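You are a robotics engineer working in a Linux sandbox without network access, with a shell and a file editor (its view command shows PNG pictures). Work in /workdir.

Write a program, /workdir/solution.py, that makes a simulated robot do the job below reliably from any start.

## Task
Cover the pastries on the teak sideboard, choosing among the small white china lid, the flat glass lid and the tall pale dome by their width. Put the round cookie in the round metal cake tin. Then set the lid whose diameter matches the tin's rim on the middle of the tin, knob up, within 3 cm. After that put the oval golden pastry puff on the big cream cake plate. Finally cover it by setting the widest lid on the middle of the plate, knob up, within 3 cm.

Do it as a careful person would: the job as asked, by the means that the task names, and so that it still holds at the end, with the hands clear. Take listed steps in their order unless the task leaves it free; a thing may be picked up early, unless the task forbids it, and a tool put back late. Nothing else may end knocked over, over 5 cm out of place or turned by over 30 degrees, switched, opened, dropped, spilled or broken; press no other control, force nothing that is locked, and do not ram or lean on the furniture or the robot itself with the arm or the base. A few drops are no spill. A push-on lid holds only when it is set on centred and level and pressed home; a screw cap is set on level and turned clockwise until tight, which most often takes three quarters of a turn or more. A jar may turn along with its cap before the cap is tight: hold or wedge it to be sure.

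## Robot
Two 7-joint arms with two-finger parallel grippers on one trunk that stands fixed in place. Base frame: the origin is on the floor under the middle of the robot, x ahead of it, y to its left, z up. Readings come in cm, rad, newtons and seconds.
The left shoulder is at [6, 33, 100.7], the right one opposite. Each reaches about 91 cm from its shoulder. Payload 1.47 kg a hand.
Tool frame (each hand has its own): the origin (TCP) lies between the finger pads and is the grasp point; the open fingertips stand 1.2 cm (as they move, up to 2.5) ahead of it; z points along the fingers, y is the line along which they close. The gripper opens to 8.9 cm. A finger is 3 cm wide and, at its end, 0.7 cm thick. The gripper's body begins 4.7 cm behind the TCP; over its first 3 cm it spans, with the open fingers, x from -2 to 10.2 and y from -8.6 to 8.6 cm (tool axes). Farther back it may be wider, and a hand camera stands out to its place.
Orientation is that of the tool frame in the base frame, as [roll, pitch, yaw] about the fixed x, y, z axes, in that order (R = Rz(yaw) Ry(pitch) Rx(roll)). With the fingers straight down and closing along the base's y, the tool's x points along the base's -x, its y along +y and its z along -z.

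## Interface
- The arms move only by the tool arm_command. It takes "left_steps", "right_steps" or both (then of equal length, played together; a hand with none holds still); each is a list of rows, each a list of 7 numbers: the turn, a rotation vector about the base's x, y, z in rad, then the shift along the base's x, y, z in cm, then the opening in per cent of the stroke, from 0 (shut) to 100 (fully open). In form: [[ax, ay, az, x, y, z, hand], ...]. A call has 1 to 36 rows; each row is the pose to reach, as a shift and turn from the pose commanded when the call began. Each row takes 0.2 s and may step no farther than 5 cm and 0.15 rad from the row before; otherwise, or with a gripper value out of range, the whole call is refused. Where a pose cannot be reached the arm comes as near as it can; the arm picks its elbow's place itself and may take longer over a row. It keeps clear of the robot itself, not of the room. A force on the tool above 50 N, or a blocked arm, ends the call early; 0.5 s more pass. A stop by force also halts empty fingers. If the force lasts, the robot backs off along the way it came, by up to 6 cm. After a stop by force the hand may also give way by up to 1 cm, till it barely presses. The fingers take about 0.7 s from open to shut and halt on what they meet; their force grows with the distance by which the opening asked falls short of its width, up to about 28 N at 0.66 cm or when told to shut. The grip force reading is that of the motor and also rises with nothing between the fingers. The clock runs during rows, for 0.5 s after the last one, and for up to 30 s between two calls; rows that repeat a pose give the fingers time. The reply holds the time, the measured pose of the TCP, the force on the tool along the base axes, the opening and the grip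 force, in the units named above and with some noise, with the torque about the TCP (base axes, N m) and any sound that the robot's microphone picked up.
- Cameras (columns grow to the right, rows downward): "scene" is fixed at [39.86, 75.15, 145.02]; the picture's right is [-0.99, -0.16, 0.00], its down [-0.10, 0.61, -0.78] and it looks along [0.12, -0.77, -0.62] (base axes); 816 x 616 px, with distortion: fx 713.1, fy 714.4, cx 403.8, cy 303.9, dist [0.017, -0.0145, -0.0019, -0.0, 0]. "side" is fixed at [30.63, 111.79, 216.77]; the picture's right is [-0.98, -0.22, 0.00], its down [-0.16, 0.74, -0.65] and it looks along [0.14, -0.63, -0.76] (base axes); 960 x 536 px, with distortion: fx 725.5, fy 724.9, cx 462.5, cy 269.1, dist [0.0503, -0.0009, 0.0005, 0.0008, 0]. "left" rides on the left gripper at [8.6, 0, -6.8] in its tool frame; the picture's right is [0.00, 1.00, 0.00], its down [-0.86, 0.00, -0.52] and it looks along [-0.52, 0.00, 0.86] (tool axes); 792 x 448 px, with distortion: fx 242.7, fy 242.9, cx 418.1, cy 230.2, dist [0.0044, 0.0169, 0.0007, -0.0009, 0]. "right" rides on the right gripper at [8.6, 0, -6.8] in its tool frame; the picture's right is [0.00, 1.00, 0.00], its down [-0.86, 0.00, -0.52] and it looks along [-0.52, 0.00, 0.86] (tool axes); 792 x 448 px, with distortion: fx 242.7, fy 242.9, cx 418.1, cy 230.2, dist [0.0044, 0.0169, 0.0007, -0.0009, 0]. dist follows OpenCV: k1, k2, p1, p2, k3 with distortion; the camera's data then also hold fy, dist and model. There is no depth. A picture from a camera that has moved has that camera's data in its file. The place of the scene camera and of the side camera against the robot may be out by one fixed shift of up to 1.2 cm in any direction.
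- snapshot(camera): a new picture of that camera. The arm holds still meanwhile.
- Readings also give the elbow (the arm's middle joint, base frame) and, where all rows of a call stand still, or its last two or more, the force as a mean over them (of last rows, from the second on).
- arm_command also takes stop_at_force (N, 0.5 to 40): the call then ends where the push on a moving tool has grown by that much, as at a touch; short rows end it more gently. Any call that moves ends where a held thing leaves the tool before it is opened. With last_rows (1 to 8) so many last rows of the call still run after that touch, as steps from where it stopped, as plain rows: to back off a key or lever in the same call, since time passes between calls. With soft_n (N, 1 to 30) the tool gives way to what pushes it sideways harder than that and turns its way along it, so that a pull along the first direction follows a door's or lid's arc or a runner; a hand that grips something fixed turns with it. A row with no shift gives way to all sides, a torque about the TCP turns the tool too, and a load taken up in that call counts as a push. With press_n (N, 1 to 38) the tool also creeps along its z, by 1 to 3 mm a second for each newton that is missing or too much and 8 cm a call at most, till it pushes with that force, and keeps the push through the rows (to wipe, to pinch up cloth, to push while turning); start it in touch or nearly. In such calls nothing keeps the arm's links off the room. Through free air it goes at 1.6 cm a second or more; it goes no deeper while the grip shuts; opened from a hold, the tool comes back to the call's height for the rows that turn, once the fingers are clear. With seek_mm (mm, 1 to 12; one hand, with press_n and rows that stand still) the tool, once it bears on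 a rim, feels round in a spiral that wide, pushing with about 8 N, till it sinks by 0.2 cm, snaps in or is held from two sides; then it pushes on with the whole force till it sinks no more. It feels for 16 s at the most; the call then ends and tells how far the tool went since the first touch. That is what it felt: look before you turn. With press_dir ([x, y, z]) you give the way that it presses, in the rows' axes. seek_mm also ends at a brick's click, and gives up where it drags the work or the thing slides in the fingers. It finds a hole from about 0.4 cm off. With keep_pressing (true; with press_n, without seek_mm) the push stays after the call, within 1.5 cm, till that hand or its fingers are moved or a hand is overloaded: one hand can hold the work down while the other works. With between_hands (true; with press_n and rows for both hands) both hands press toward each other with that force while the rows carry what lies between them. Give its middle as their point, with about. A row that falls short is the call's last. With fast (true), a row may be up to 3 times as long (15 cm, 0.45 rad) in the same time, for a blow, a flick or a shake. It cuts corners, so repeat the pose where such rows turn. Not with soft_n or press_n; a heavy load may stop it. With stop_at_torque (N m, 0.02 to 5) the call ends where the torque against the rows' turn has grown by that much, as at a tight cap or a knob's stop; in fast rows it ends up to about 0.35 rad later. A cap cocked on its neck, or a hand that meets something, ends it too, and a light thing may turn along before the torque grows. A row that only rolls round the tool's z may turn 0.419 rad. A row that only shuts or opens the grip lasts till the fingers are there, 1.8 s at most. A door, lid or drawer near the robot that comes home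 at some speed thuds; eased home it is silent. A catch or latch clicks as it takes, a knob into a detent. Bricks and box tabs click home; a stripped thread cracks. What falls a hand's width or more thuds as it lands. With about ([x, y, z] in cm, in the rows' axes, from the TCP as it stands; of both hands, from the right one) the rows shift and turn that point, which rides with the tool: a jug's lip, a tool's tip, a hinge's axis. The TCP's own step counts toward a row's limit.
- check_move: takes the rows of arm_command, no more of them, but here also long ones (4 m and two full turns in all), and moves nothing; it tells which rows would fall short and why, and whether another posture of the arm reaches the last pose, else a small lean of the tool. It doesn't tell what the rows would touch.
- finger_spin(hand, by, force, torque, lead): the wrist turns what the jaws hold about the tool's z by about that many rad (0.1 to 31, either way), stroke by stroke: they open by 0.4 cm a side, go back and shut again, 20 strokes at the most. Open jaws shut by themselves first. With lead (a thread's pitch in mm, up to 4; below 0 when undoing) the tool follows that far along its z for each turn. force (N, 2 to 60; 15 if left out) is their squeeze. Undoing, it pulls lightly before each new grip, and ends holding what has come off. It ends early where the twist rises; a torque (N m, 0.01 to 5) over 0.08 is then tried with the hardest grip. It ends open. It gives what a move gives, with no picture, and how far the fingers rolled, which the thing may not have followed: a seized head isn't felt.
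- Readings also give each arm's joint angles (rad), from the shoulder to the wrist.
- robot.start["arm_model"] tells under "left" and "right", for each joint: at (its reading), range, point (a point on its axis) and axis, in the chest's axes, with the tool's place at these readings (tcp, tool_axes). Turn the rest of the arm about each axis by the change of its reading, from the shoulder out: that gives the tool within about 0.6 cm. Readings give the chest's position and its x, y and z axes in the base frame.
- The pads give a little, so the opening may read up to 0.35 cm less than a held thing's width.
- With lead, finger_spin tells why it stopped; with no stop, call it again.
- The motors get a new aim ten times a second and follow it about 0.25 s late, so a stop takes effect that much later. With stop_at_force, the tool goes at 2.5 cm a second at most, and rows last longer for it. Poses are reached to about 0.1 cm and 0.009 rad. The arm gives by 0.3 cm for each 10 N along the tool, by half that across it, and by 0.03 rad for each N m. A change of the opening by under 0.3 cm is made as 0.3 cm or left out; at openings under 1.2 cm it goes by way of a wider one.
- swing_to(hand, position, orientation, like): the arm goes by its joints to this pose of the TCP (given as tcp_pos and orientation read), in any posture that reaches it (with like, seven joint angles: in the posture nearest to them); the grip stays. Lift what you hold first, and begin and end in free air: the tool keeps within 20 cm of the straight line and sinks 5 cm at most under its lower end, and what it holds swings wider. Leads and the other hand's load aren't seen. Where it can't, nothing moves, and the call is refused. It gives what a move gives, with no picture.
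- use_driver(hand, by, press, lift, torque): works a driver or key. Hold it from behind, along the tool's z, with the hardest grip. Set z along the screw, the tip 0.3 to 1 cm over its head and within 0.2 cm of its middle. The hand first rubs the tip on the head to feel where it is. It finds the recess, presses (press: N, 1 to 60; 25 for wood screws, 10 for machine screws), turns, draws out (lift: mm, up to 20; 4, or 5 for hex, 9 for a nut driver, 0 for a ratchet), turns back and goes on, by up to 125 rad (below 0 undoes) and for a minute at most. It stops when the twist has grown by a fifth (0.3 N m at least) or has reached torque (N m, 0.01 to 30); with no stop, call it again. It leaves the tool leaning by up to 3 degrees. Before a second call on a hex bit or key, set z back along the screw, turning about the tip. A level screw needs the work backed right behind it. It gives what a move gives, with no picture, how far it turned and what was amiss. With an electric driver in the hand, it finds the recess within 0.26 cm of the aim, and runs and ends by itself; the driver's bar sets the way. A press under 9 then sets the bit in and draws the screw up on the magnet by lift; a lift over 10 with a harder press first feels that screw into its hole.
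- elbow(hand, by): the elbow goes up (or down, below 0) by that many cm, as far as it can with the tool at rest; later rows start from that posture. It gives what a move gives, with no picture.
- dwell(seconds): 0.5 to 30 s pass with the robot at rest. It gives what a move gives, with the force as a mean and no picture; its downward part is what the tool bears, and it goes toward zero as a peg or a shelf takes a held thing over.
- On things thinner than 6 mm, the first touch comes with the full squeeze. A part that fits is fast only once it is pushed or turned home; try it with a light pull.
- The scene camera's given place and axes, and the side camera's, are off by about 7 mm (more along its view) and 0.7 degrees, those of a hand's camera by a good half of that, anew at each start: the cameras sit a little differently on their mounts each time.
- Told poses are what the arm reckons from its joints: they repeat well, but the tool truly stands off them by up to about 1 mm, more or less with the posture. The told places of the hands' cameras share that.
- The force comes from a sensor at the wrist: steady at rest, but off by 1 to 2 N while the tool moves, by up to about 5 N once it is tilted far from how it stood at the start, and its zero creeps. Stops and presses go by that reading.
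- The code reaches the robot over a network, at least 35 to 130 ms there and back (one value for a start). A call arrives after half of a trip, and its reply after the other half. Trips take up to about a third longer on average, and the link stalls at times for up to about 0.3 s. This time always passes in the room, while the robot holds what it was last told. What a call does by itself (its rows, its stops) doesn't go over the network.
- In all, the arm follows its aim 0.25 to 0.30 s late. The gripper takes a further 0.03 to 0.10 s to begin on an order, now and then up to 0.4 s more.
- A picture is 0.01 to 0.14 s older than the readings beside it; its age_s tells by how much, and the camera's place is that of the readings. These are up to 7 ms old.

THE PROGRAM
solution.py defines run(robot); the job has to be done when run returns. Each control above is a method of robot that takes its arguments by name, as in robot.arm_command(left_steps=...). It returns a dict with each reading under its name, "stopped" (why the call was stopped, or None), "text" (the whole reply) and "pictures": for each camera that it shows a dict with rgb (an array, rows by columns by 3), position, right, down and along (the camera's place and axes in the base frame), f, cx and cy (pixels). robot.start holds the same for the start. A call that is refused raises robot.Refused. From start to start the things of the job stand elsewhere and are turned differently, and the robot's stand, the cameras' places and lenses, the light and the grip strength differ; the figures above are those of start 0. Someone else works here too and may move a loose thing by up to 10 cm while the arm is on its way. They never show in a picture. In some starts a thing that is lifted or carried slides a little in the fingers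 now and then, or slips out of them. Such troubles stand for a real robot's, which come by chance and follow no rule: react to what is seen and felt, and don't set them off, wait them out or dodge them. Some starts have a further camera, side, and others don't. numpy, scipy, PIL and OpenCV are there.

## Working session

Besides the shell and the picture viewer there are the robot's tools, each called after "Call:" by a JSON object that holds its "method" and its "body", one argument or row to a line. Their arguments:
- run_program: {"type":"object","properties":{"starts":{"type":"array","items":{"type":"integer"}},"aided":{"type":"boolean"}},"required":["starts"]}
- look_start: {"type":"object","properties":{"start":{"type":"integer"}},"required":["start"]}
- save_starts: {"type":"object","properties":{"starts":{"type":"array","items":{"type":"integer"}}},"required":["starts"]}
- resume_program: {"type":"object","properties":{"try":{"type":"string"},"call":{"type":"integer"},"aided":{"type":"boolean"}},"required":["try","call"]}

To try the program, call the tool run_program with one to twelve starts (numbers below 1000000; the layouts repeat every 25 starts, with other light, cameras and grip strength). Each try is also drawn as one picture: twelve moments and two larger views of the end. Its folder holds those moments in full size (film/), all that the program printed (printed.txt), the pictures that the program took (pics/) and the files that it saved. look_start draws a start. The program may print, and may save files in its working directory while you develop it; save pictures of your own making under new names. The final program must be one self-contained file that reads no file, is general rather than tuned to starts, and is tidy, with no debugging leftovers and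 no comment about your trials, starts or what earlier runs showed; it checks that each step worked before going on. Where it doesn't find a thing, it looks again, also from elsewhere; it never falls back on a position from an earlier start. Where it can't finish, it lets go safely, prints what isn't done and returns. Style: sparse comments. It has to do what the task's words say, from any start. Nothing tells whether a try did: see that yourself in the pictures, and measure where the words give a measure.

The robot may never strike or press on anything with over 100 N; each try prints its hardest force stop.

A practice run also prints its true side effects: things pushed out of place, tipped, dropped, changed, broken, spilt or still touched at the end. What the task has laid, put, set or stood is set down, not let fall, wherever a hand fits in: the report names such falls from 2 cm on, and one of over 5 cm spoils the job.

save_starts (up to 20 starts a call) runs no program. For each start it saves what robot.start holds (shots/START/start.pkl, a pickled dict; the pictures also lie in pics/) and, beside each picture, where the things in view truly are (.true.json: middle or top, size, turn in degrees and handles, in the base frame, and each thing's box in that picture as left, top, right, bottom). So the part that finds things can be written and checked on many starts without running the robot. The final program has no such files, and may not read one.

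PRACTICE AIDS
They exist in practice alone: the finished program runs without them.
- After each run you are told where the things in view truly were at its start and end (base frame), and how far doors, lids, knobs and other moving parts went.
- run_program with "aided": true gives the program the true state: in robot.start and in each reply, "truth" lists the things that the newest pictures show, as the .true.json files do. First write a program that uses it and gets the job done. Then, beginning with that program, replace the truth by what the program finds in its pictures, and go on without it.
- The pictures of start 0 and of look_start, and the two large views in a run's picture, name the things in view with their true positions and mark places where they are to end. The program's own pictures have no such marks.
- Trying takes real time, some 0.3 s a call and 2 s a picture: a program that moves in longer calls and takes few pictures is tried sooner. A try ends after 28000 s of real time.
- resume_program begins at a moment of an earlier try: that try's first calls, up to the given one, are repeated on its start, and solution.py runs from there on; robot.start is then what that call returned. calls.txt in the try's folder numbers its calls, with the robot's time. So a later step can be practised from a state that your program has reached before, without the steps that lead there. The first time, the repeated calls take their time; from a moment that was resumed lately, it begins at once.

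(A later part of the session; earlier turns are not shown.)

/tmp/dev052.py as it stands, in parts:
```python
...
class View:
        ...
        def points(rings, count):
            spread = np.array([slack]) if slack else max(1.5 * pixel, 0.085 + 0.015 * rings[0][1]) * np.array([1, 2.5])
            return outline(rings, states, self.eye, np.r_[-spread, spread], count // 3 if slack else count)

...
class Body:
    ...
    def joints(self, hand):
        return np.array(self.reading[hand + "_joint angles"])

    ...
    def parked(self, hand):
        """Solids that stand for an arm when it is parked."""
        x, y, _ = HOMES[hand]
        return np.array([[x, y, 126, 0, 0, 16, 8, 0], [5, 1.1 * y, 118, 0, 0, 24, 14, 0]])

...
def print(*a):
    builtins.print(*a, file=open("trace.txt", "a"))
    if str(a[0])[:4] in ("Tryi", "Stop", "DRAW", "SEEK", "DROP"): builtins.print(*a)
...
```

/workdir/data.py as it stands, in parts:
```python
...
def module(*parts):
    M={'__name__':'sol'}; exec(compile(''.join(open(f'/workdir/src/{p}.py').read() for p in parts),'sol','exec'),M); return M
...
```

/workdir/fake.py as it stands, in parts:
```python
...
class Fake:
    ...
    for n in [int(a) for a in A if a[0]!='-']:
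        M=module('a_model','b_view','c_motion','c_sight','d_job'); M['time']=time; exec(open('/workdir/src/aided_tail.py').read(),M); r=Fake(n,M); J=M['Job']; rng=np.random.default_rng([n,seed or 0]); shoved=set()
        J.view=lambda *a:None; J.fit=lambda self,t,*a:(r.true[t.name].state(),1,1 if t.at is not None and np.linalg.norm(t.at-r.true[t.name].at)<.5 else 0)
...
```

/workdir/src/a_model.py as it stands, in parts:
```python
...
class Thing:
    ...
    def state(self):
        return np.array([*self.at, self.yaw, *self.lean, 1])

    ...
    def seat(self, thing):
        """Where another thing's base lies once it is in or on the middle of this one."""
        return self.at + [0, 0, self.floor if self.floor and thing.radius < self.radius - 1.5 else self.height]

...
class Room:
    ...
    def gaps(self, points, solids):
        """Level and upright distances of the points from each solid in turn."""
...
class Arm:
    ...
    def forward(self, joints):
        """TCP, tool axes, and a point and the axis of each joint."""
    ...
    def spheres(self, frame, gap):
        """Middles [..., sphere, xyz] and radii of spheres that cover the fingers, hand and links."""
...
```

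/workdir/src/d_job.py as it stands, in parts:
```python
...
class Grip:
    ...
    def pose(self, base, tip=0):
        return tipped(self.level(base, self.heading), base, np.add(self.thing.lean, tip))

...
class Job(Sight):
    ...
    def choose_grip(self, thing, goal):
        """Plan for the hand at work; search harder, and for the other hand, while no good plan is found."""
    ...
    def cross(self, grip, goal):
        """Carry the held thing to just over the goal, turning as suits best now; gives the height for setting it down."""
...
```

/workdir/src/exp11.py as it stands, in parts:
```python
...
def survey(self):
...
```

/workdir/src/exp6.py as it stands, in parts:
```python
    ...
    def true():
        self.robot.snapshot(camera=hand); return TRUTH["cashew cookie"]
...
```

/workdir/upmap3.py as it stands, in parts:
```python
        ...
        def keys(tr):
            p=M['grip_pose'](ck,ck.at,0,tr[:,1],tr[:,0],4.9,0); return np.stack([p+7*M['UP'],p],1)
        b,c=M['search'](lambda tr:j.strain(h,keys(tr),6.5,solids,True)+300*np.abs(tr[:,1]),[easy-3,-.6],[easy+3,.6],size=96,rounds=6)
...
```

View /workdir/runs/094_start10/pics/000_scene.png

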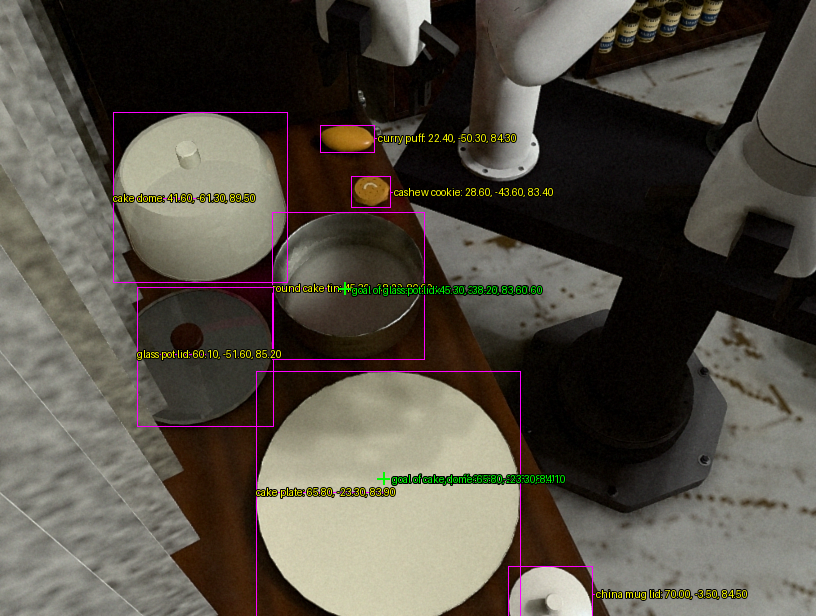

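View /workdir/runs/094_start10/pics/000_side.png

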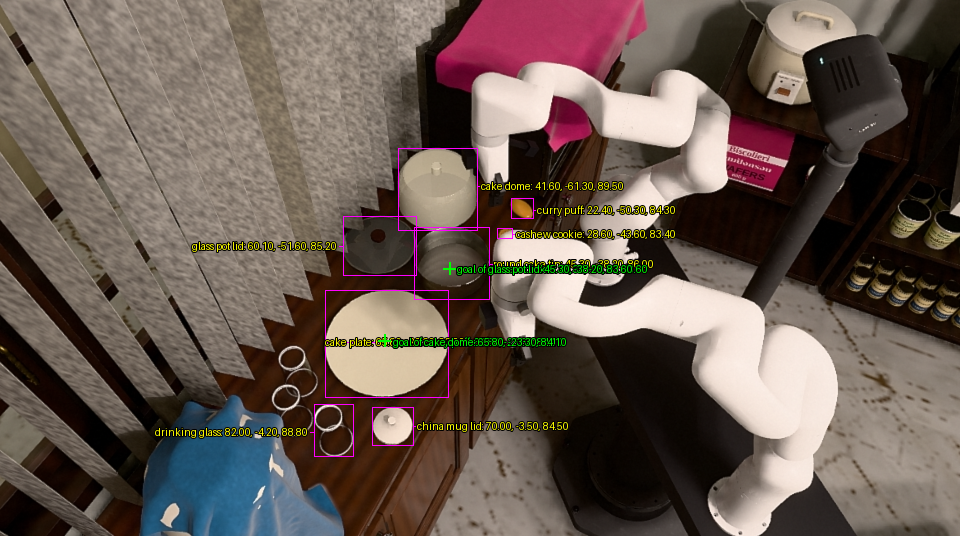

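```bash
cd /workdir; for d in runs/*_start*; do n=${d##*start}; if [ $((n%25)) = 10 ]; then echo "$d: $(head -c 300 $d/printed.txt 2>/dev/null | tr '\n' '|')"; fi; done; cat src/aided_tail.py src/dev.py
```

```text
runs/007_start35: Trying again: the fingers missed the cookie|
runs/009_start35: Trying again: the glass lid slipped out|Trying again: the dome slipped out|STUCK the dome could not be brought to the plate|
runs/014_start10: 
runs/014_start35: 
runs/026_start310: 
runs/028_start410: Trying again: the cookie slipped out|Trying again: the puff slipped out|Stopped: stopped in row 8 (right hand): the arm was blocked; the commanded pose is now the measured one. Not done: the last check of both lids.|
runs/029_start410: right_joint angles [-1.478, 0.565, 2.272, 2.03, -0.976, 1.745, 1.962]|right_elbow [11.21, -45.42, 127.3]|right_tcp_pos [46.69, -26.86, 110.2]|right_orientation [-3.137, -0.601, -1.087]|
runs/030_start410: Trying again: the cookie slipped out|Trying again: the cookie slipped out|Trying again: the cookie slipped out|
runs/031_start35: RES off 0 tilt 25 gap 4.96 9.2N: | 2s x-0.0 z-0.0 a0 9N | 4s x-0.0 z0.0 a0 8N | 7s x0.0 z0.0 a0 8N | 9s x-0.0 z-0.0 a0 9N | 11s x-0.0 z0.1 a0 8N | 13s x-0.0 z0.0 a0 9N | 16s x0.0 z0.1 a0 9N|RES off 0 tilt 25 gap 4.92 9.0N: | 2s x-0.0 z0.1 a1 9N | 4s x0.0 z0.0 a0 8N | 6s x-0.0 z0.1 a0 9N | 9s x0.0 z0
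runs/031_start410: RES off 0 tilt 25 gap 4.84 7.8N: | 2s x0.1 z0.0 a1 7N | 4s x-0.0 z0.1 a0 7N | 7s x0.0 z0.1 a1 8N | 9s x0.1 z0.0 a0 8N | 11s x0.0 z0.1 a1 7N | 14s x-0.0 z0.1 a0 8N | 16s x0.0 z0.0 a1 8N|RES off 0 tilt 25 gap 4.84 6.3N: | 2s x0.0 z0.0 a0 6N | 4s x0.0 z0.1 a1 6N | 6s x-0.0 z0.1 a0 6N | 9s x-0.0 z0.1 a0
runs/032_start35: RES off 0 tilt 25 gap 4.88 6.7N: | 1s x-0.0 z0.0 a0 6N | 3s x-0.0 z0.1 a0 7N | 4s x-0.1 z0.1 a0 6N | 6s x0.0 z0.1 a0 6N | 7s x0.1 z0.0 a0 6N | 9s x0.1 z0.1 a1 6N|RES off 0.2 tilt 25 gap 4.88 5.4N: | 1s x0.1 z0.1 a1 5N | 3s x0.0 z0.0 a0 5N | 4s x0.1 z0.1 a1 4N | 6s x0.0 z0.1 a0 5N | 7s x0.1 z0.1 a0 5
runs/032_start410: RES off 0 tilt 25 gap 3.0 0.5N: | 1s x-4.8 z-0.5 a0 0N SLIP|RES off 0.2 tilt 26 gap 2.8 0.1N: | 4s x-4.7 z2.1 a0 0N SLIP|RES off -0.3 tilt 25 gap 2.8 0.2N: | 4s x-4.6 z1.8 a0 0N SLIP|RES off 0 tilt 25 gap 2.8 0.1N: | 4s x-5.2 z1.8 a0 0N SLIP|RES off 0.2 tilt 26 gap 2.8 0.1N: | 4s x-5.5 z1.9 a0 0N SL
runs/033_start1010: 
runs/036_start2010: Stopped: no clear way for the right hand. Not done: cookie into the tin; matching lid on the tin; puff onto the plate; widest lid on the plate.|
runs/049_start3010: 
runs/049_start3035: Trying again: stopped in row 20 (right hand): the held thing left the tool; the commanded pose is now the measured one|Trying again: the puff is out of reach|Trying again: the puff is out of reach|Trying again: the puff is out of reach|Trying again: the puff is out of reach|Trying again: the puff is
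runs/050_start3035: left [26.99, 35.83, 112.84] [3.141, 0.003, -1.302] F [0.1, 0.2, -0.1] gap 5.28 grip 0.0|right [62.07, -25.28, 89.5] [-3.026, -0.518, -2.073] F [0.3, 0.2, -0.5] gap 3.69 grip 3.4|stopped in row 20 (right hand): the held thing left the tool; the commanded pose is now the measured one|
runs/052_start3035: Trying again: the glass lid slipped out|Trying again: the arm fell short|Trying again: the puff slipped out|
runs/052_start3060: Trying again: the puff slipped out|
runs/053_start4010: Trying again: the puff slipped out|Trying again: the dome slipped out|
runs/072_start3035: Trying again: the arm fell short|
runs/072_start4010: Trying again: the puff slipped out|
runs/074_start5010: 
runs/076_start5035: 
runs/077_start5035: DRAW puff [ 27.49 -57.22  83.  ] [ 28.43 -45.81  83.  ]|Trying again: the puff is out of reach|SEEK puff|DRAW puff [ 27.75 -57.33  83.  ] [ 28.52 -46.08  83.  ]|Trying again: the puff is out of reach|SEEK puff|DRAW puff [ 27.74 -57.29  83.  ] [ 28.52 -46.05  83.  ]|Trying again: the puff is out of r
runs/078_start5035: left [26.55, 35.07, 113.03] [-3.14, -0.04, -2.801] F [-0.3, -0.1, 0.0] gap 8.88 grip 0.1 None None|right [45.46, -38.41, 93.28] [3.138, -0.45, -1.621] F [0.1, -0.2, -0.5] gap 4.79 grip 8.2 None None|
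runs/079_start5035: left [26.55, 35.06, 113.03] [-3.14, -0.04, -2.801] F [-0.1, -0.2, 0.1] gap 8.88 grip 0.1 None None|right [45.44, -38.34, 87.82] [-3.142, -0.452, -1.621] F [0.0, 0.2, -0.2] gap 4.39 grip 0.2 None None|
runs/080_start5035: 4.85 9.4|40.4 gap 4.85 9.4N rel [-1.25 -0.04  1.93] z 83.5 tilt 0 yaw 120.0 |41.7 gap 4.85 9.2N rel [-1.35 -0.09  1.92] z 84.4 tilt 0 yaw 120.0 |43.0 gap 4.85 9.5N rel [-1.31 -0.02  1.96] z 85.9 tilt 0 yaw 120.0 |44.8 gap 4.85 10.1N rel [-1.23 -0.05  1.94] z 85.9 tilt 0 yaw 120.0 |46.8 gap 4.79 9.2N
runs/081_start5035: 4.85 8.9|47.0 gap 4.85 8.9N rel [-1.33 -0.05  2.  ] z 90.9 tilt 0 yaw -153.0 |48.0 gap 4.85 9.8N rel [-1.34 -0.06  2.  ] z 90.9 tilt 0 yaw -153.0 |49.1 gap 4.85 9.9N rel [-1.34 -0.07  2.  ] z 90.9 tilt 0 yaw -153.0 |50.2 gap 4.85 9.8N rel [-1.34 -0.07  2.  ] z 90.9 tilt 0 yaw -153.0 |51.3 gap 4.85 9
runs/082_start5035: 15.1 [ 63.16 -23.61 121.79] [-0.6  -0.26  0.64  1.94  0.62  0.61  0.66] [ 0.03  0.01 -0.03 -0.01 -0.03  0.    0.02] None|16.6 [ 70.01 -35.49 130.49] [-0.7  -0.06  0.76  1.78  1.28 -0.01  0.44] [ 0.08  0.   -0.07 -0.   -0.    0.    0.  ] None|18.3 [ 64.66 -50.22 120.02] [-0.8   0.15  0.88  1.63  1.94
runs/083_start6110: Trying again: the cookie slipped out|Trying again: the puff slipped out|
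runs/084_start6110: Trying again: the glass lid slipped out|
runs/093_start6110: DRAW [ 28.41 -43.59  88.31] [  -0.   28. -175.] 4.89 13.8 [28.6, -43.6, 86.0] tilt 1 in tool [-1.25 -0.04  1.95] tip 2.2756018613993225|DRAW [ 30.96 -42.78  88.6 ] [  -0.   28. -163.] 4.83 0.1 [28.6, -43.8, 83.4] tilt 0 in tool [-0.17 -0.28  5.79] tip 2.284351899712963|DRAW [ 33.52 -42.03  93.3 ] [ 
runs/094_start10: 


_plan = Job.plan_grip
def plan_grip(self, hand, thing, goal, path, size):
    t0 = time.process_time(); g, v = _plan(self, hand, thing, goal, path, size)
    print(f"PLAN {thing.name} {hand} cost {v:.1f} hd {np.degrees(g.heading):.0f} tilt {np.degrees(g.tilt):.0f} roll {np.degrees(g.roll):.0f} swing {np.degrees(g.swing):.0f} shy {g.shy:.1f} short {g.short:.1f} aside {g.aside[:2]} span {g.span:.1f} skew {np.degrees(wrap(2 * (g.heading - thing.yaw)) / 2):.0f} V {np.array([p[0][:2] for p in path[1:3]]).ravel().round(1)} H {self.arch(thing, thing.at + path[-1][0], goal).round()} cpu {time.process_time() - t0:.2f}")
    if v > 40:
        keys = np.stack([self.pose(hand), g.hover(), g.pose(thing.at), *g.drawn_out(), *self.way_over(g, g.drawn_out()[-1], thing.at + path[-1][0], goal)])[None]
        arm = self.arms[hand]; skip = between(keys[:, :2], 9, .5).shape[1] - 1; P = between(keys, 9, .5)
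        fr, miss = arm.follow(self.joints(hand), P); mid, rad = arm.spheres([f[:, skip:] for f in fr], np.reshape(thing.opening(g.heading), (1, 1))); out = []
        for i, gp in enumerate(self.room.gaps(mid, self.solids(thing))):
            c = (outside(*gp) - rad)[0]; k = np.unravel_index(c.argmin(), c.shape)
            if c.min() < 1.5: out.append(f"s{i}:{c.min():.1f}@{k[0]}/b{k[1]}")
        print("PLAN    binds", *out, "miss", miss[0, skip:].max().round(2), "@", miss[0, skip:].argmax(), "of", P.shape[1] - skip)
    return g, v
Job.plan_grip = plan_grip

_choose = Job.choose_grip
def choose_grip(self, thing, goal):
    g, v = _choose(self, thing, goal); print(f"CHOSE {thing.name} {g.hand[0]}{v:.0f}" + "!" * bool(g.shaky())); return g, v
Job.choose_grip = choose_grip


# ---- development only ----
import pickle, time, builtins
np.set_printoptions(precision=2, suppress=True, linewidth=200)
ARM_MODEL = {'left': {'at': [0.8676, -0.30264, -0.21555, 1.80868, -0.06336, 1.62909, -2.48378], 'range': [[-3.05433, 3.05433], [-2.02458, 2.05949], [-3.05433, 3.05433], [-0.05236, 3.15905], [-3.05433, 3.05433], [-1.65806, 3.10669], [-3.05433, 3.05433]], 'point': [[6.0, 33.0, 0.0], [6.0, 33.0, 0.0], [0.35, 39.66, 27.97], [4.38, 36.65, 29.5], [31.38, 16.41, 39.21], [31.38, 16.41, 39.21], [37.39, 11.76, 29.5]], 'axis': [[0.0, 0.0, -1.0], [0.7628, 0.6466, 0.0], [0.1927, -0.2273, -0.9546], [0.6132, 0.7874, -0.0637], [-0.7899, 0.6104, -0.058], [0.6115, 0.7913, -0.0005], [0.0005, 0.0003, 1.0]], 'slides': [False, False, False, False, False, False, False], 'tcp': [37.38, 11.76, 14.52], 'tool_axes': [[-1.0, 0.0001, 0.0005], [0.0001, 1.0, -0.0003], [-0.0005, -0.0003, -1.0]]}, 'right': {'at': [0.98489, -0.48014, -0.33982, 2.03331, -0.15446, 1.56486, -2.45987], 'range': [[-3.05433, 3.05433], [-2.02458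, 2.05949], [-3.05433, 3.05433], [-0.05236, 3.15905], [-3.05433, 3.05433], [-1.65806, 3.10669], [-3.05433, 3.05433]], 'point': [[6.0, -33.0, 0.0], [6.0, -33.0, 0.0], [-1.48, -44.28, 25.99], [2.4, -41.59, 28.27], [29.78, -20.9, 35.73], [29.78, -20.9, 35.73], [35.68, -16.11, 26.03]], 'axis': [[0.0, 0.0, 1.0], [-0.8332, 0.553, 0.0], [-0.2554, -0.3849, 0.8869], [-0.6221, 0.7677, 0.154], [0.7764, 0.6303, -0.0059], [-0.6303, 0.7764, 0.0002], [-0.0001, 0.0002, -1.0]], 'slides': [False, False, False, False, False, False, False], 'tcp': [35.68, -16.11, 11.05], 'tool_axes': [[-1.0, -0.0002, 0.0001], [-0.0002, 1.0, 0.0002], [-0.0001, 0.0002, -1.0]]}}
TRUE = {"cookie": "cashew cookie", "puff": "curry puff", "tin": "round cake tin", "plate": "cake plate", "glass lid": "glass pot lid", "dome": "cake dome", "china lid": "china mug lid"}
TRUTH, LOG = {}, []
def print(*a):
    builtins.print(*a, file=open("trace.txt", "a"))
    if str(a[0])[:4] in ("Tryi", "Stop", "DRAW", "SEEK", "DROP"): builtins.print(*a)
class Spy:
    def __init__(self, robot):
        self.robot, self.start, self.Refused, self.n = robot, dict(robot.start), robot.Refused, 0
        if "arm_model" not in self.start:
            self.start.update(arm_model=ARM_MODEL, pictures={})
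            for c in ("scene", "left", "right"): self.start["pictures"][c] = self.snapshot(camera=c)["pictures"][c]
        if NO_SIDE: self.start["pictures"] = {c: p for c, p in self.start["pictures"].items() if c != "side"}
        self.note(robot.start)
    def note(self, reply):
        for t in reply.get("truth") or []: TRUTH[t["name"]] = t
        return reply
    def snapshot(self, **k):
        self.n += 1
        return self.note(self.robot.snapshot(**k))
    def arm_command(self, **k):
        self.n += 1
        return self.robot.arm_command(**k)
def wrap_(cls, name):
    def deco(f):
        old = getattr(cls, name)
        setattr(cls, name, lambda self, *a, **k: f(old, self, *a, **k))
    return deco
@wrap_(Body, "send")
def _(old, self, hand, rows, **g):
    stopped = old(self, hand, rows, **g); r, p = self.reading, self.pose(hand)
    print(f"#{self.robot.n} {r['time']:.1f} {hand[0]} n{len(rows)} {p[:3]} {np.degrees(p[3:]).round()} F{r[hand + '_force']} gap {r[hand + '_finger_gap']} {r[hand + '_finger_force']}N {(stopped or '')[8:110]} {r.get('heard') or ''}")
    return stopped
@wrap_(Sight, "view")
def _(old, self, camera, picture=None):
    start = picture is not None
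    picture = picture or self.robot.snapshot(camera=camera)["pictures"][camera]
    LOG.append(dict(cam=camera, n=self.robot.n, start=start, pic={k: v for k, v in picture.items() if k != "rgb"}, held=self.held and self.held.thing.name, truth=dict(TRUTH), errors=dict(self.errors), room=self.room and (*self.room.corner[:2], self.room.heading),
                    known={t.name: (t.at is not None and t.state(), t.lost) for t in self.things}, reading={k: v for k, v in self.reading.items() if k not in ("pictures", "truth", "arm_model")}))
    pickle.dump(LOG, open("views.pkl", "wb"))
    return old(self, camera, picture)
@wrap_(Sight, "fit")
def _(old, self, thing, views, measure=False):
    t0 = time.process_time(); s, c, b = old(self, thing, views, measure); t = TRUTH.get(TRUE[thing.name])
    print(f"   FIT {thing.name} v{len(views)} #{self.robot.n} {c:.2f} (was {b:.2f}) {s[:3]} yaw {np.degrees(s[3]):.0f} lean {np.degrees(s[4:6]).round()} moved {thing.at is not None and np.linalg.norm(s[:3] - thing.at):.1f}",
          f"err {np.linalg.norm((s[:3] + tipping(s[4:6]) @ [0, 0, t['size'][2] / 2]) - t['centre']):.1f} tilt {t['tilt']}" if t else "", f"cpu {time.process_time() - t0:.1f}")
    return s, c, b
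@wrap_(Sight, "seek")
def _(old, self, thing, measure=False):
    print("SEEK", thing.name); return old(self, thing, measure)
@wrap_(Job, "draw_out")
def _(old, self, thing, goal):
    print("DRAW", thing.name, thing.at, goal); return old(self, thing, goal)
@wrap_(Sight, "survey")
def _(old, self):
    old(self); print("ROOM", self.room.corner, np.degrees(self.room.heading).round(1), self.errors, self.trust, [t.width and round(t.width, 1) for t in self.things])
_run = run
def run(robot):
    _run(Spy(robot))
NO_SIDE = False
```

```bash
cd /workdir; cat > post10.py <<'EOF'
import sys,numpy as np
from fake import *
np.set_printoptions(precision=2,suppress=True,linewidth=200)
n=int(sys.argv[1]); M=module('a_model','b_view','c_motion','c_sight','d_job'); r=Fake(n,M); J=M['Job']
J.view=lambda *a:None; J.fit=lambda self,t,*a:(r.true[t.name].state(),1,1); J.find_room=lambda self,v:setattr(self,'room',r.room); J.align_with_things=lambda *a:None
j=J(r); r.job=j; j.survey(); ck,puff,tin=j.things[:3]
h=j.hand; arm=j.arms[h]; print(h,j.joints(h),j.pose(h),ck.at,'reach',arm.reach)
rng=np.random.default_rng(0)
solids=np.r_[j.solids(ck),j.parked(M['other'](h))]
for tilt in (0,0.1,0.2):
    N=3000
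    hd=rng.uniform(-np.pi,np.pi,N); tl=tilt*rng.choice([-1,1],N)
    P=M['grip_pose'](ck,ck.at,0,tl,hd,4.9,0)
    q0=rng.uniform(*arm.limits.T,(N,7))
    # own IK to keep the joints
    q=q0.copy(); aim=M['tool_axes'](P)
    for it in range(80):
        tcp,tool,pts,ax=arm.forward(q)
        e=np.c_[P[:,:3]-tcp,25*Rot.from_matrix(aim@tool.swapaxes(1,2)).as_rotvec()]; miss=np.linalg.norm(e,axis=1)
        Jm=np.concatenate([np.cross(ax,tcp[:,None]-pts),25*ax],2)
        ch=(Jm@np.linalg.solve(Jm.swapaxes(1,2)@Jm+(0.5+miss[:,None,None])*np.eye(6),e[...,None]))[...,0]
        ch/=np.maximum(1,np.abs(ch).max(1,keepdims=True)/.4); q=np.clip(q+ch,*arm.limits.T)
    ok=miss<.05; fr=arm.forward(q); mid,rad=arm.spheres(fr,np.full(N,6.5))
    cl=np.stack([(M['outside'](*gp)-rad).min(-1) for gp in j.room.gaps(mid,solids)],-1)
    c=np.where(ok,cl.min(1),-99); o=np.argsort(-c)[:14]
    print('tilt',tilt,'ok',ok.sum(),'clear>1:',(c>1).sum())
    for i in o: print('  c%.1f s%d hd%4.0f tl%3.0f'%(c[i],cl[i].argmin(),np.degrees(hd[i]),np.degrees(tl[i])),q[i],'elbow',fr[2][i,3].round(),'wrist',fr[2][i,5].round())
EOF
python post10.py 10
```

```text
right [-0.43 -0.44  0.47  2.09 -0.08  1.23  0.91] [ 47.26 -32.72 111.3   -0.     0.36  -0.87] [ 28.6 -43.6  83. ] reach 64.89534723228502
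tilt 0 ok 206 clear>1: 102
  c3.7 s1 hd-126 tl  0 [-1.77 -0.17  1.22  2.46 -2.91 -0.75 -1.66] elbow [ 11. -31. 130.] wrist [ 34. -49. 110.]
  c3.7 s1 hd-127 tl  0 [-1.65 -0.12  1.14  2.46 -2.97 -0.74 -1.56] elbow [ 11. -32. 130.] wrist [ 35. -48. 110.]
  c3.7 s1 hd-142 tl  0 [-1.77 -0.17  1.22  2.46 -2.91 -0.75 -1.39] elbow [ 11. -31. 130.] wrist [ 34. -49. 110.]
  c3.7 s8 hd-151 tl  0 [-1.65 -0.12  1.14  2.46 -2.97 -0.74 -1.16] elbow [ 11. -32. 130.] wrist [ 35. -48. 110.]
  c3.6 s1 hd-137 tl  0 [-1.67 -0.13  1.15  2.46 -2.97 -0.74 -1.4 ] elbow [ 11. -32. 130.] wrist [ 35. -48. 110.]
  c3.6 s8 hd-151 tl  0 [-1.86 -0.22  1.27  2.47 -2.83 -0.76 -1.32] elbow [ 12. -30. 130.] wrist [ 34. -49. 110.]
  c3.6 s1 hd-135 tl  0 [-1.76 -0.17  1.22  2.46 -2.91 -0.75 -1.51] elbow [ 11. -31. 130.] wrist [ 34. -49. 110.]
  c3.6 s4 hd-128 tl  0 [-1.98 -0.37  1.31  2.49 -2.65 -0.81 -1.95] elbow [ 14. -27. 129.] wrist [ 32. -50. 110.]
  c3.6 s8 hd-152 tl  0 [-1.65 -0.12  1.13  2.46 -2.97 -0.74 -1.13] elbow [ 11. -32. 130.] wrist [ 35. -48. 110.]
  c3.5 s9 hd-118 tl  0 [-1.65 -0.12  1.14  2.46 -2.97 -0.74 -1.73] elbow [ 11. -32. 130.] wrist [ 35. -48. 110.]
  c3.3 s9 hd  62 tl  0 [-1.92 -0.29  1.3   2.48 -2.75 -0.78  1.14] elbow [ 13. -28. 129.] wrist [ 33. -50. 110.]
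  c3.0 s9 hd-112 tl  0 [-1.93 -0.3   1.3   2.48 -2.73 -0.79 -2.12] elbow [ 13. -28. 129.] wrist [ 33. -50. 110.]
  c2.8 s9 hd  70 tl  0 [-1.65 -0.12  1.13  2.46 -2.97 -0.74  1.27] elbow [ 11. -32. 130.] wrist [ 35. -48. 110.]
  c2.7 s8 hd-166 tl  0 [ 1.13  0.43 -1.83  2.5  -2.57 -0.84 -1.37] elbow [ 15. -25. 128.] wrist [ 32. -50. 110.]
tilt 0.1 ok 319 clear>1: 126
  c3.8 s1 hd-130 tl  6 [ 1.07 -0.14 -1.32  2.45  2.82 -0.79 -0.89] elbow [  9. -38. 130.] wrist [ 37. -42. 109.]
  c3.8 s1 hd-137 tl  6 [ 1.2   0.3  -1.73  2.44 -2.86 -0.79 -1.51] elbow [ 14. -28. 129.] wrist [ 35. -48. 110.]
  c3.8 s1 hd-135 tl  6 [ 1.25  0.22 -1.73  2.44 -2.97 -0.78 -1.39] elbow [ 13. -29. 129.] wrist [ 36. -47. 110.]
  c3.8 s8 hd-128 tl  6 [ 0.83 -0.07 -1.13  2.45  2.92 -0.77 -1.03] elbow [ 10. -36. 130.] wrist [ 37. -43. 110.]
  c3.8 s8 hd-138 tl  6 [ 1.24  0.21 -1.72  2.44 -2.97 -0.78 -1.35] elbow [ 13. -30. 129.] wrist [ 36. -47. 110.]
  c3.5 s8 hd-124 tl  6 [ 1.31  0.22 -1.79  2.45 -2.97 -0.76 -1.59] elbow [ 12. -29. 130.] wrist [ 36. -46. 110.]
  c3.2 s8 hd-120 tl  6 [ 1.04 -0.17 -1.27  2.47  2.77 -0.79 -1.01] elbow [  9. -39. 130.] wrist [ 37. -42. 110.]
  c3.2 s8 hd-119 tl  6 [ 0.79 -0.09 -1.07  2.46  2.89 -0.76 -1.16] elbow [  9. -36. 130.] wrist [ 37. -43. 110.]
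  c3.1 s8 hd-147 tl  6 [-1.96 -0.21  1.47  2.43 -2.97 -0.79 -1.19] elbow [ 13. -30. 129.] wrist [ 36. -47. 110.]
  c3.1 s8 hd-118 tl  6 [ 1.18  0.47 -1.82  2.49 -2.64 -0.82 -2.09] elbow [ 15. -24. 127.] wrist [ 34. -48. 110.]
  c3.1 s8 hd-118 tl  6 [ 1.2   0.43 -1.81  2.48 -2.69 -0.81 -2.03] elbow [ 15. -24. 128.] wrist [ 34. -48. 110.]
  c3.1 s8 hd-118 tl  6 [ 1.07  0.76 -1.85  2.54 -2.35 -0.98 -2.44] elbow [ 20. -19. 123.] wrist [ 31. -49. 111.]
  c3.0 s8 hd  64 tl -6 [ 1.36  0.22 -1.84  2.46 -2.97 -0.75  1.42] elbow [ 12. -29. 130.] wrist [ 36. -46. 110.]
  c2.9 s8 hd-115 tl  6 [ 0.01 -0.05 -0.33  2.46  2.97 -0.75 -1.33] elbow [ 10. -35. 130.] wrist [ 37. -43. 110.]
tilt 0.2 ok 360 clear>1: 119
  c3.9 s8 hd-133 tl 11 [ 1.16  0.31 -1.59  2.41 -2.97 -0.81 -1.38] elbow [ 14. -27. 129.] wrist [ 38. -45. 109.]
  c3.7 s8 hd-130 tl 11 [-1.96 -0.31  1.53  2.42 -2.97 -0.8  -1.42] elbow [ 14. -27. 129.] wrist [ 38. -44. 109.]
  c3.7 s8 hd-135 tl 11 [ 1.14  0.31 -1.57  2.41 -2.97 -0.81 -1.34] elbow [ 14. -27. 129.] wrist [ 38. -45. 109.]
  c3.7 s8 hd-130 tl 11 [ 1.07  0.06 -1.35  2.42  2.97 -0.8  -1.03] elbow [ 12. -33. 130.] wrist [ 39. -42. 109.]
  c3.6 s8 hd-129 tl 11 [-1.95 -0.31  1.52  2.42 -2.97 -0.8  -1.44] elbow [ 14. -27. 129.] wrist [ 38. -44. 110.]
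  c3.6 s8 hd-129 tl 11 [ 1.2   0.31 -1.63  2.42 -2.97 -0.79 -1.46] elbow [ 14. -27. 129.] wrist [ 38. -44. 110.]
  c3.5 s8 hd-127 tl 11 [-1.93 -0.31  1.5   2.42 -2.97 -0.79 -1.48] elbow [ 14. -27. 129.] wrist [ 38. -44. 110.]
  c3.4 s8 hd-127 tl 11 [-1.93 -0.07  1.66  2.43  2.97 -0.79 -1.08] elbow [ 12. -33. 130.] wrist [ 39. -41. 109.]
  c3.2 s8 hd-142 tl 11 [ 1.61 -0.15 -1.8   2.41  2.76 -0.87 -0.56] elbow [ 11. -38. 130.] wrist [ 39. -40. 108.]
  c3.2 s8 hd-142 tl 11 [-0.38  0.04  0.12  2.4   2.92 -0.84 -0.76] elbow [ 12. -35. 130.] wrist [ 39. -42. 109.]
  c3.1 s8 hd-122 tl 11 [-2.96  0.01  2.74  2.44  2.87 -0.79 -1.04] elbow [ 11. -34. 130.] wrist [ 38. -40. 109.]
  c3.1 s8 hd-121 tl 11 [ 0.27 -0.01 -0.49  2.44  2.87 -0.79 -1.04] elbow [ 11. -34. 130.] wrist [ 38. -40. 109.]
  c3.0 s8 hd-121 tl 11 [ 2.11  0.01 -2.34  2.44  2.88 -0.78 -1.07] elbow [ 11. -34. 130.] wrist [ 38. -40. 109.]
  c3.0 s8 hd-120 tl 11 [-0.72 -0.01  0.5   2.45  2.88 -0.78 -1.08] elbow [ 11. -34. 130.] wrist [ 38. -40. 109.]
```

```bash
cd /workdir; sed -i 's/c=np.where(ok,cl.min(1),-99);/c=np.where(ok\&(q[:,5]*int(sys.argv[2])>0),cl.min(1),-99);/; s/\[:14\]/[:7]/' post10.py; python post10.py 10 1; cat src/exp12.py; cat src/aided.py | head -80; cat runs/093_start6110/calls.txt | head -20
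```

```text
right [-0.43 -0.44  0.47  2.09 -0.08  1.23  0.91] [ 47.26 -32.72 111.3   -0.     0.36  -0.87] [ 28.6 -43.6  83. ] reach 64.89534723228502
tilt 0 ok 206 clear>1: 0
  c-99.0 s1 hd  49 tl  0 [-2.17  1.98  1.99  2.6  -1.32  2.1  -0.25] elbow [ -6. -59.  91.] wrist [ 24. -55. 110.]
  c-99.0 s1 hd -83 tl  0 [-2.17  1.98  1.99  2.6  -1.32  2.1   2.06] elbow [ -6. -59.  91.] wrist [ 24. -55. 110.]
  c-99.0 s9 hd-165 tl  0 [ 1.45  1.71 -1.97  2.6   1.23  1.83  1.48] elbow [14. -5. 99.] wrist [ 34. -31. 112.]
  c-99.0 s9 hd-174 tl  0 [ 1.29  1.98 -1.99  2.6   1.32  2.1   1.55] elbow [18. -8. 91.] wrist [ 34. -32. 110.]
  c-99.0 s9 hd 113 tl  0 [-1.83 -1.94  1.16  2.6   1.31  2.07  2.83] elbow [18. -7. 92.] wrist [ 34. -32. 110.]
  c-99.0 s8 hd 149 tl  0 [-1.65 -0.12  1.13  2.46 -2.97 -0.74 -0.09] elbow [ 11. -32. 130.] wrist [ 35. -48. 110.]
  c-99.0 s1 hd  38 tl  0 [-2.17  1.98  1.99  2.6  -1.32  2.1  -0.06] elbow [ -6. -59.  91.] wrist [ 24. -55. 110.]
tilt 0.1 ok 319 clear>1: 0
  c-99.0 s1 hd -12 tl -6 [-2.05  1.98  2.01  2.6  -1.25  2.19  0.9 ] elbow [ -3. -60.  91.] wrist [ 26. -53. 111.]
  c-99.0 s1 hd -11 tl  6 [-2.42  1.84  1.96  2.6  -1.32  1.85  0.67] elbow [-12. -56.  95.] wrist [ 19. -58. 110.]
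  c-99.0 s2 hd-126 tl  6 [-0.11  1.98 -2.97  2.6   0.86  3.02 -0.29] elbow [ 35. -37.  94.] wrist [ 21. -40. 126.]
  c-99.0 s9 hd 115 tl  6 [ 2.22 -0.01 -2.72  2.41 -2.97 -0.81  0.59] elbow [ 11. -36. 130.] wrist [ 36. -49. 109.]
  c-99.0 s8 hd 162 tl -6 [ 1.86  0.18 -2.41  2.52 -2.92 -0.67 -0.4 ] elbow [  9. -31. 130.] wrist [ 33. -48. 111.]
  c-99.0 s1 hd -66 tl -6 [ 0.52  0.24 -1.19  2.26  2.97 -1.    2.97] elbow [ 16. -33. 129.] wrist [ 37. -54. 111.]
  c-99.0 s2 hd-139 tl  6 [ 2.97  1.39 -2.97  2.6  -0.28  1.37 -2.97] elbow [-21. -27. 111.] wrist [  8. -28. 130.]
tilt 0.2 ok 360 clear>1: 0
  c-99.0 s2 hd-170 tl 11 [-0.42  1.98 -2.97  2.58  0.16  3.03 -0.44] elbow [ 32. -46.  94.] wrist [ 18. -44. 126.]
  c-99.0 s9 hd 119 tl 11 [-2.39 -0.49  1.6   2.41 -2.51 -1.04 -0.19] elbow [ 20. -27. 126.] wrist [ 33. -54. 108.]
  c-99.0 s9 hd-163 tl-11 [-0.36  1.98  2.97  2.6   0.21  3.03 -0.4 ] elbow [ 33. -42.  94.] wrist [ 22. -34. 126.]
  c-99.0 s1 hd -55 tl-11 [-2.52  1.08  2.02  2.6  -0.79  1.35  1.17] elbow [-11. -51. 116.] wrist [ 24. -53. 114.]
  c-99.0 s9 hd 123 tl 11 [ 1.03  1.98 -2.02  2.6   1.23  2.31  2.47] elbow [ 24. -12.  91.] wrist [ 33. -39. 111.]
  c-99.0 s9 hd  80 tl 11 [-1.59 -1.11  1.01  2.6   0.99  1.48 -2.71] elbow [ 11.  -8. 116.] wrist [ 31. -37. 116.]
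  c-99.0 s2 hd 129 tl-11 [-2.   -1.    1.12  2.6  -2.06 -1.07 -0.76] elbow [ 20. -14. 118.] wrist [ 29. -47. 114.]


# development only: watch a held cookie on its way
def do(self):
    hand = "right"; r = self.reading
    def look():
        self.robot.snapshot(camera=hand); t = TRUTH.get("cashew cookie"); p = self.pose(hand)
        local = tool_axes(p).T @ (np.array(t["centre"]) - p[:3])
        print("DRAW", p[:3], np.degrees(p[3:]).round(), self.gap(hand), self.squeeze(hand), t["centre"], "tilt", t["tilt"], "in tool", local, "tip", fingertip(self.gap(hand)))
    look()
    here = self.pose(hand); goal = np.array([45.33, -38.2, 93.31, 0, here[4], np.radians(-94)])
    for share, z in ((0.15, 88.6), (0.3, 93.3), (0.5, 93.3), (0.75, 93.3), (1, 93.3)):
        key = here + share * (goal - here); key[2] = z
        self.move(hand, key, stride=3); look()
Job.do = do


import pickle, time, builtins
def print(*a):
    builtins.print(*a, file=open("trace.txt", "a"))
    if FAKE or str(a[0])[:4] in ("Tryi", "Not ", "STUC"): builtins.print(*a)
FAKE = "FAKE" in globals()
np.set_printoptions(precision=2, suppress=True, linewidth=200)
TRUE = {"cookie": "cashew cookie", "puff": "curry puff", "tin": "round cake tin", "plate": "cake plate", "glass lid": "glass pot lid", "dome": "cake dome"}


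class Sight(Body):
    log, truth, sends = [], {}, []

    def cameras(self):
        return list(self.robot.start["pictures"])

    def note(self, reply):
        for t in reply.get("truth") or []:
            old = self.truth.get(t["name"])
            if old and t["name"] in TRUE.values() and np.linalg.norm(np.subtract(old["centre"], t["centre"])) > 0.25 and not (self.held and TRUE[self.held.thing.name] == t["name"]):
                print("   MOVED", t["name"], np.array(old["centre"]), "->", np.array(t["centre"]), "yaw", t.get("yaw"), "tilt", t.get("tilt"))
            self.truth[t["name"]] = t

    def use(self, things):
        for thing in things:
            t = self.truth.get(TRUE.get(thing.name))
            if t and t["centre"][2] < 60:
                raise SystemExit(thing.name + " is gone")
            if t:
                thing.at, thing.yaw, thing.width = np.array([*t["centre"][:2], t["foot_top_z"][0]]), np.radians(t["yaw"]) * (thing.name == "puff"), np.mean(t["size"][:2])

    def record(self, cam, pic, things, held):
        self.log.append(dict(cam=cam, pic={k: v for k, v in pic.items() if k != "rgb"}, things=[t.name for t in things], held=held and held.thing.name,
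                             reading={k: v for k, v in self.reading.items() if k not in ("pictures", "truth")}, truth=dict(self.truth)))
        pickle.dump(self.log, open("log.pkl", "wb"))

    def look(self, cameras, things, wanted=None):
        held = self.held
        for cam in cameras:
            reply = self.robot.snapshot(camera=cam)
            self.note(reply)
            self.record(cam, reply["pictures"][cam], things, held)
        self.use(things)
        return True

    def seek(self, thing):
        self.look(self.cameras(), [thing])

    def survey(self):
        self.note(self.robot.start)
        for cam, pic in self.robot.start["pictures"].items():
            self.record(cam, pic, self.things, None)
        self.use(self.things)
        p = self.truth["cake plate"]
        a = np.radians(p["yaw"] + 90)
        self.room = Room(*(np.array(p["centre"]) + Rotation.from_euler("z", a).apply([45.5 - 63, -30.7 - 25, 0]))[:2], a)
        middle = (self.things[2].at + self.things[3].at) / 2
        self.hand = min(HANDS, key=lambda hand: np.linalg.norm(middle - self.arms[hand].points[0]))
        self.watch(self.room.to_base([19, 35, TOP]), 38)
        self.look([self.hand, "scene"], self.things)

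    def send(self, hand, rows, **guard):
        before = self.reading
        stopped = super().send(hand, rows, **guard)
        self.sends.append(dict(hand=hand, rows=np.array(rows), q0=before[hand + "_joint angles"], reading={k: v for k, v in self.reading.items() if k not in ("pictures", "truth")}))
        pickle.dump(self.sends, open("sends.pkl", "wb"))
        r = self.reading
        p = self.pose(hand)
        print(f"{r['time']:.1f} {hand[0]} n{len(rows)} {p[:3]} {np.degrees(p[3:]).round()} F{r[hand + '_force']} gap {r[hand + '_finger_gap']} {r[hand + '_finger_force']}N {(stopped or '')[8:130]}")
        return stopped
1 8.3 s arm_command
2 13.0 s arm_command
3 13.1 s snapshot
4 21.4 s arm_command
5 21.5 s snapshot
6 21.6 s snapshot
7 21.8 s snapshot
8 26.3 s arm_command
9 26.4 s snapshot
10 28.4 s arm_command
11 30.5 s arm_command
12 31.4 s arm_command
13 31.5 s snapshot
14 31.8 s snapshot
15 31.9 s snapshot
16 34.3 s arm_command
17 35.3 s arm_command
18 36.4 s arm_command
19 37.5 s arm_command
20 38.7 s arm_command
```

```bash
cd /workdir; cat > near.py <<'EOF'
import sys,numpy as np
from fake import *
np.set_printoptions(precision=2,suppress=True,linewidth=200)
for n in range(25):
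    M=module('a_model','b_view','c_motion','c_sight','d_job'); r=Fake(n,M); J=M['Job']
    J.view=lambda *a:None; J.fit=lambda self,t,*a:(r.true[t.name].state(),1,1); J.find_room=lambda self,v:setattr(self,'room',r.room); J.align_with_things=lambda *a:None
    j=J(r); r.job=j; j.survey(); ck,puff,tin,plate=j.things[:4]
    out=[]
    for t,v in((ck,tin),(puff,plate)):
        g,c=j.choose_grip(t,v.seat(t)); d=np.linalg.norm((t.at-j.arms[g.hand].points[0])[:2])
        out.append(f"{t.name} {g.hand[0]} d{d:3.0f} cost{c:4.0f} tilt{np.degrees(g.tilt):4.0f} roll{np.degrees(g.roll):3.0f} span {g.span:.1f}")
    print(f"{n:2d} room {np.degrees(j.room.heading):4.0f}",*out,sep=' | ',flush=True)
EOF
OMP_NUM_THREADS=1 python near.py
```

```text
 0 room    0 | cookie l d 66 cost  11 tilt   1 roll  0 span 4.9 | puff l d 72 cost  28 tilt -13 roll -7 span 3.8
 1 room    0 | cookie l d 71 cost  25 tilt  -6 roll  0 span 4.9 | puff l d 70 cost  18 tilt -19 roll -4 span 3.8
 2 room    0 | cookie l d 71 cost  20 tilt  -6 roll  0 span 4.9 | puff l d 78 cost  41 tilt -21 roll -3 span 6.8
 3 room    0 | cookie l d 61 cost  11 tilt   1 roll  0 span 4.9 | puff l d 68 cost  39 tilt  17 roll  8 span 3.8
 4 room    0 | cookie l d 69 cost  17 tilt   2 roll  0 span 4.9 | puff l d 76 cost  18 tilt  29 roll -5 span 3.8
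 5 room    0 | cookie l d 64 cost  13 tilt   2 roll  0 span 4.9 | puff l d 72 cost  44 tilt  21 roll -3 span 6.7
 6 room    0 | cookie l d 69 cost  18 tilt  -2 roll  0 span 4.9 | puff l d 72 cost  14 tilt  30 roll -4 span 3.8
 7 room    0 | cookie l d 66 cost  11 tilt   1 roll  0 span 4.9 | puff l d 73 cost  43 tilt  -0 roll 13 span 3.8
 8 room    0 | cookie l d 66 cost  11 tilt  -1 roll  0 span 4.9 | puff l d 73 cost  56 tilt  31 roll -3 span 6.7
 9 room    0 | cookie l d 67 cost  13 tilt   2 roll  0 span 4.9 | puff l d 73 cost  29 tilt  21 roll  2 span 3.8
10 room  -45 | cookie r d 25 cost  83 tilt  26 roll  0 span 4.9 | puff r d 24 cost 317 tilt  34 roll  6 span 6.4
11 room    0 | cookie l d 71 cost  30 tilt  -6 roll  0 span 4.9 | puff l d 74 cost  39 tilt -22 roll -2 span 6.7
12 room    0 | cookie l d 74 cost  63 tilt -14 roll  0 span 4.9 | puff l d 73 cost  15 tilt -19 roll -2 span 3.8
13 room    0 | cookie l d 70 cost  17 tilt  -3 roll  0 span 4.9 | puff l d 74 cost  11 tilt -22 roll -1 span 3.8
14 room    0 | cookie l d 64 cost  11 tilt   3 roll  0 span 4.9 | puff l d 72 cost  27 tilt -13 roll -7 span 3.8
15 room    0 | cookie l d 73 cost  48 tilt  -7 roll  0 span 4.9 | puff l d 74 cost  32 tilt  -8 roll 14 span 3.8
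16 room    0 | cookie l d 70 cost  25 tilt  -3 roll  0 span 4.9 | puff l d 72 cost  14 tilt -15 roll -5 span 3.8
17 room    0 | cookie l d 64 cost  11 tilt   1 roll  0 span 4.9 | puff l d 71 cost  25 tilt  12 roll 10 span 3.8
18 room    0 | cookie l d 66 cost  11 tilt   1 roll  0 span 4.9 | puff l d 76 cost  34 tilt -10 roll-11 span 3.8
19 room    0 | cookie l d 76 cost  66 tilt  20 roll  0 span 4.9 | puff l d 82 cost  23 tilt  44 roll  4 span 3.8
20 room    0 | cookie l d 69 cost  22 tilt   2 roll  0 span 4.9 | puff l d 74 cost  20 tilt -12 roll -7 span 3.8
21 room    0 | cookie l d 71 cost  26 tilt  -2 roll  0 span 4.9 | puff l d 78 cost  45 tilt  33 roll-12 span 3.8
22 room    0 | cookie l d 65 cost  10 tilt   1 roll  0 span 4.9 | puff l d 78 cost  46 tilt -14 roll-13 span 3.8
23 room    0 | cookie l d 62 cost  10 tilt  -1 roll  0 span 4.9 | puff l d 73 cost  58 tilt  21 roll -6 span 6.7
24 room    0 | cookie l d 69 cost  21 tilt   2 roll  0 span 4.9 | puff l d 73 cost  12 tilt  29 roll  0 span 3.8
```

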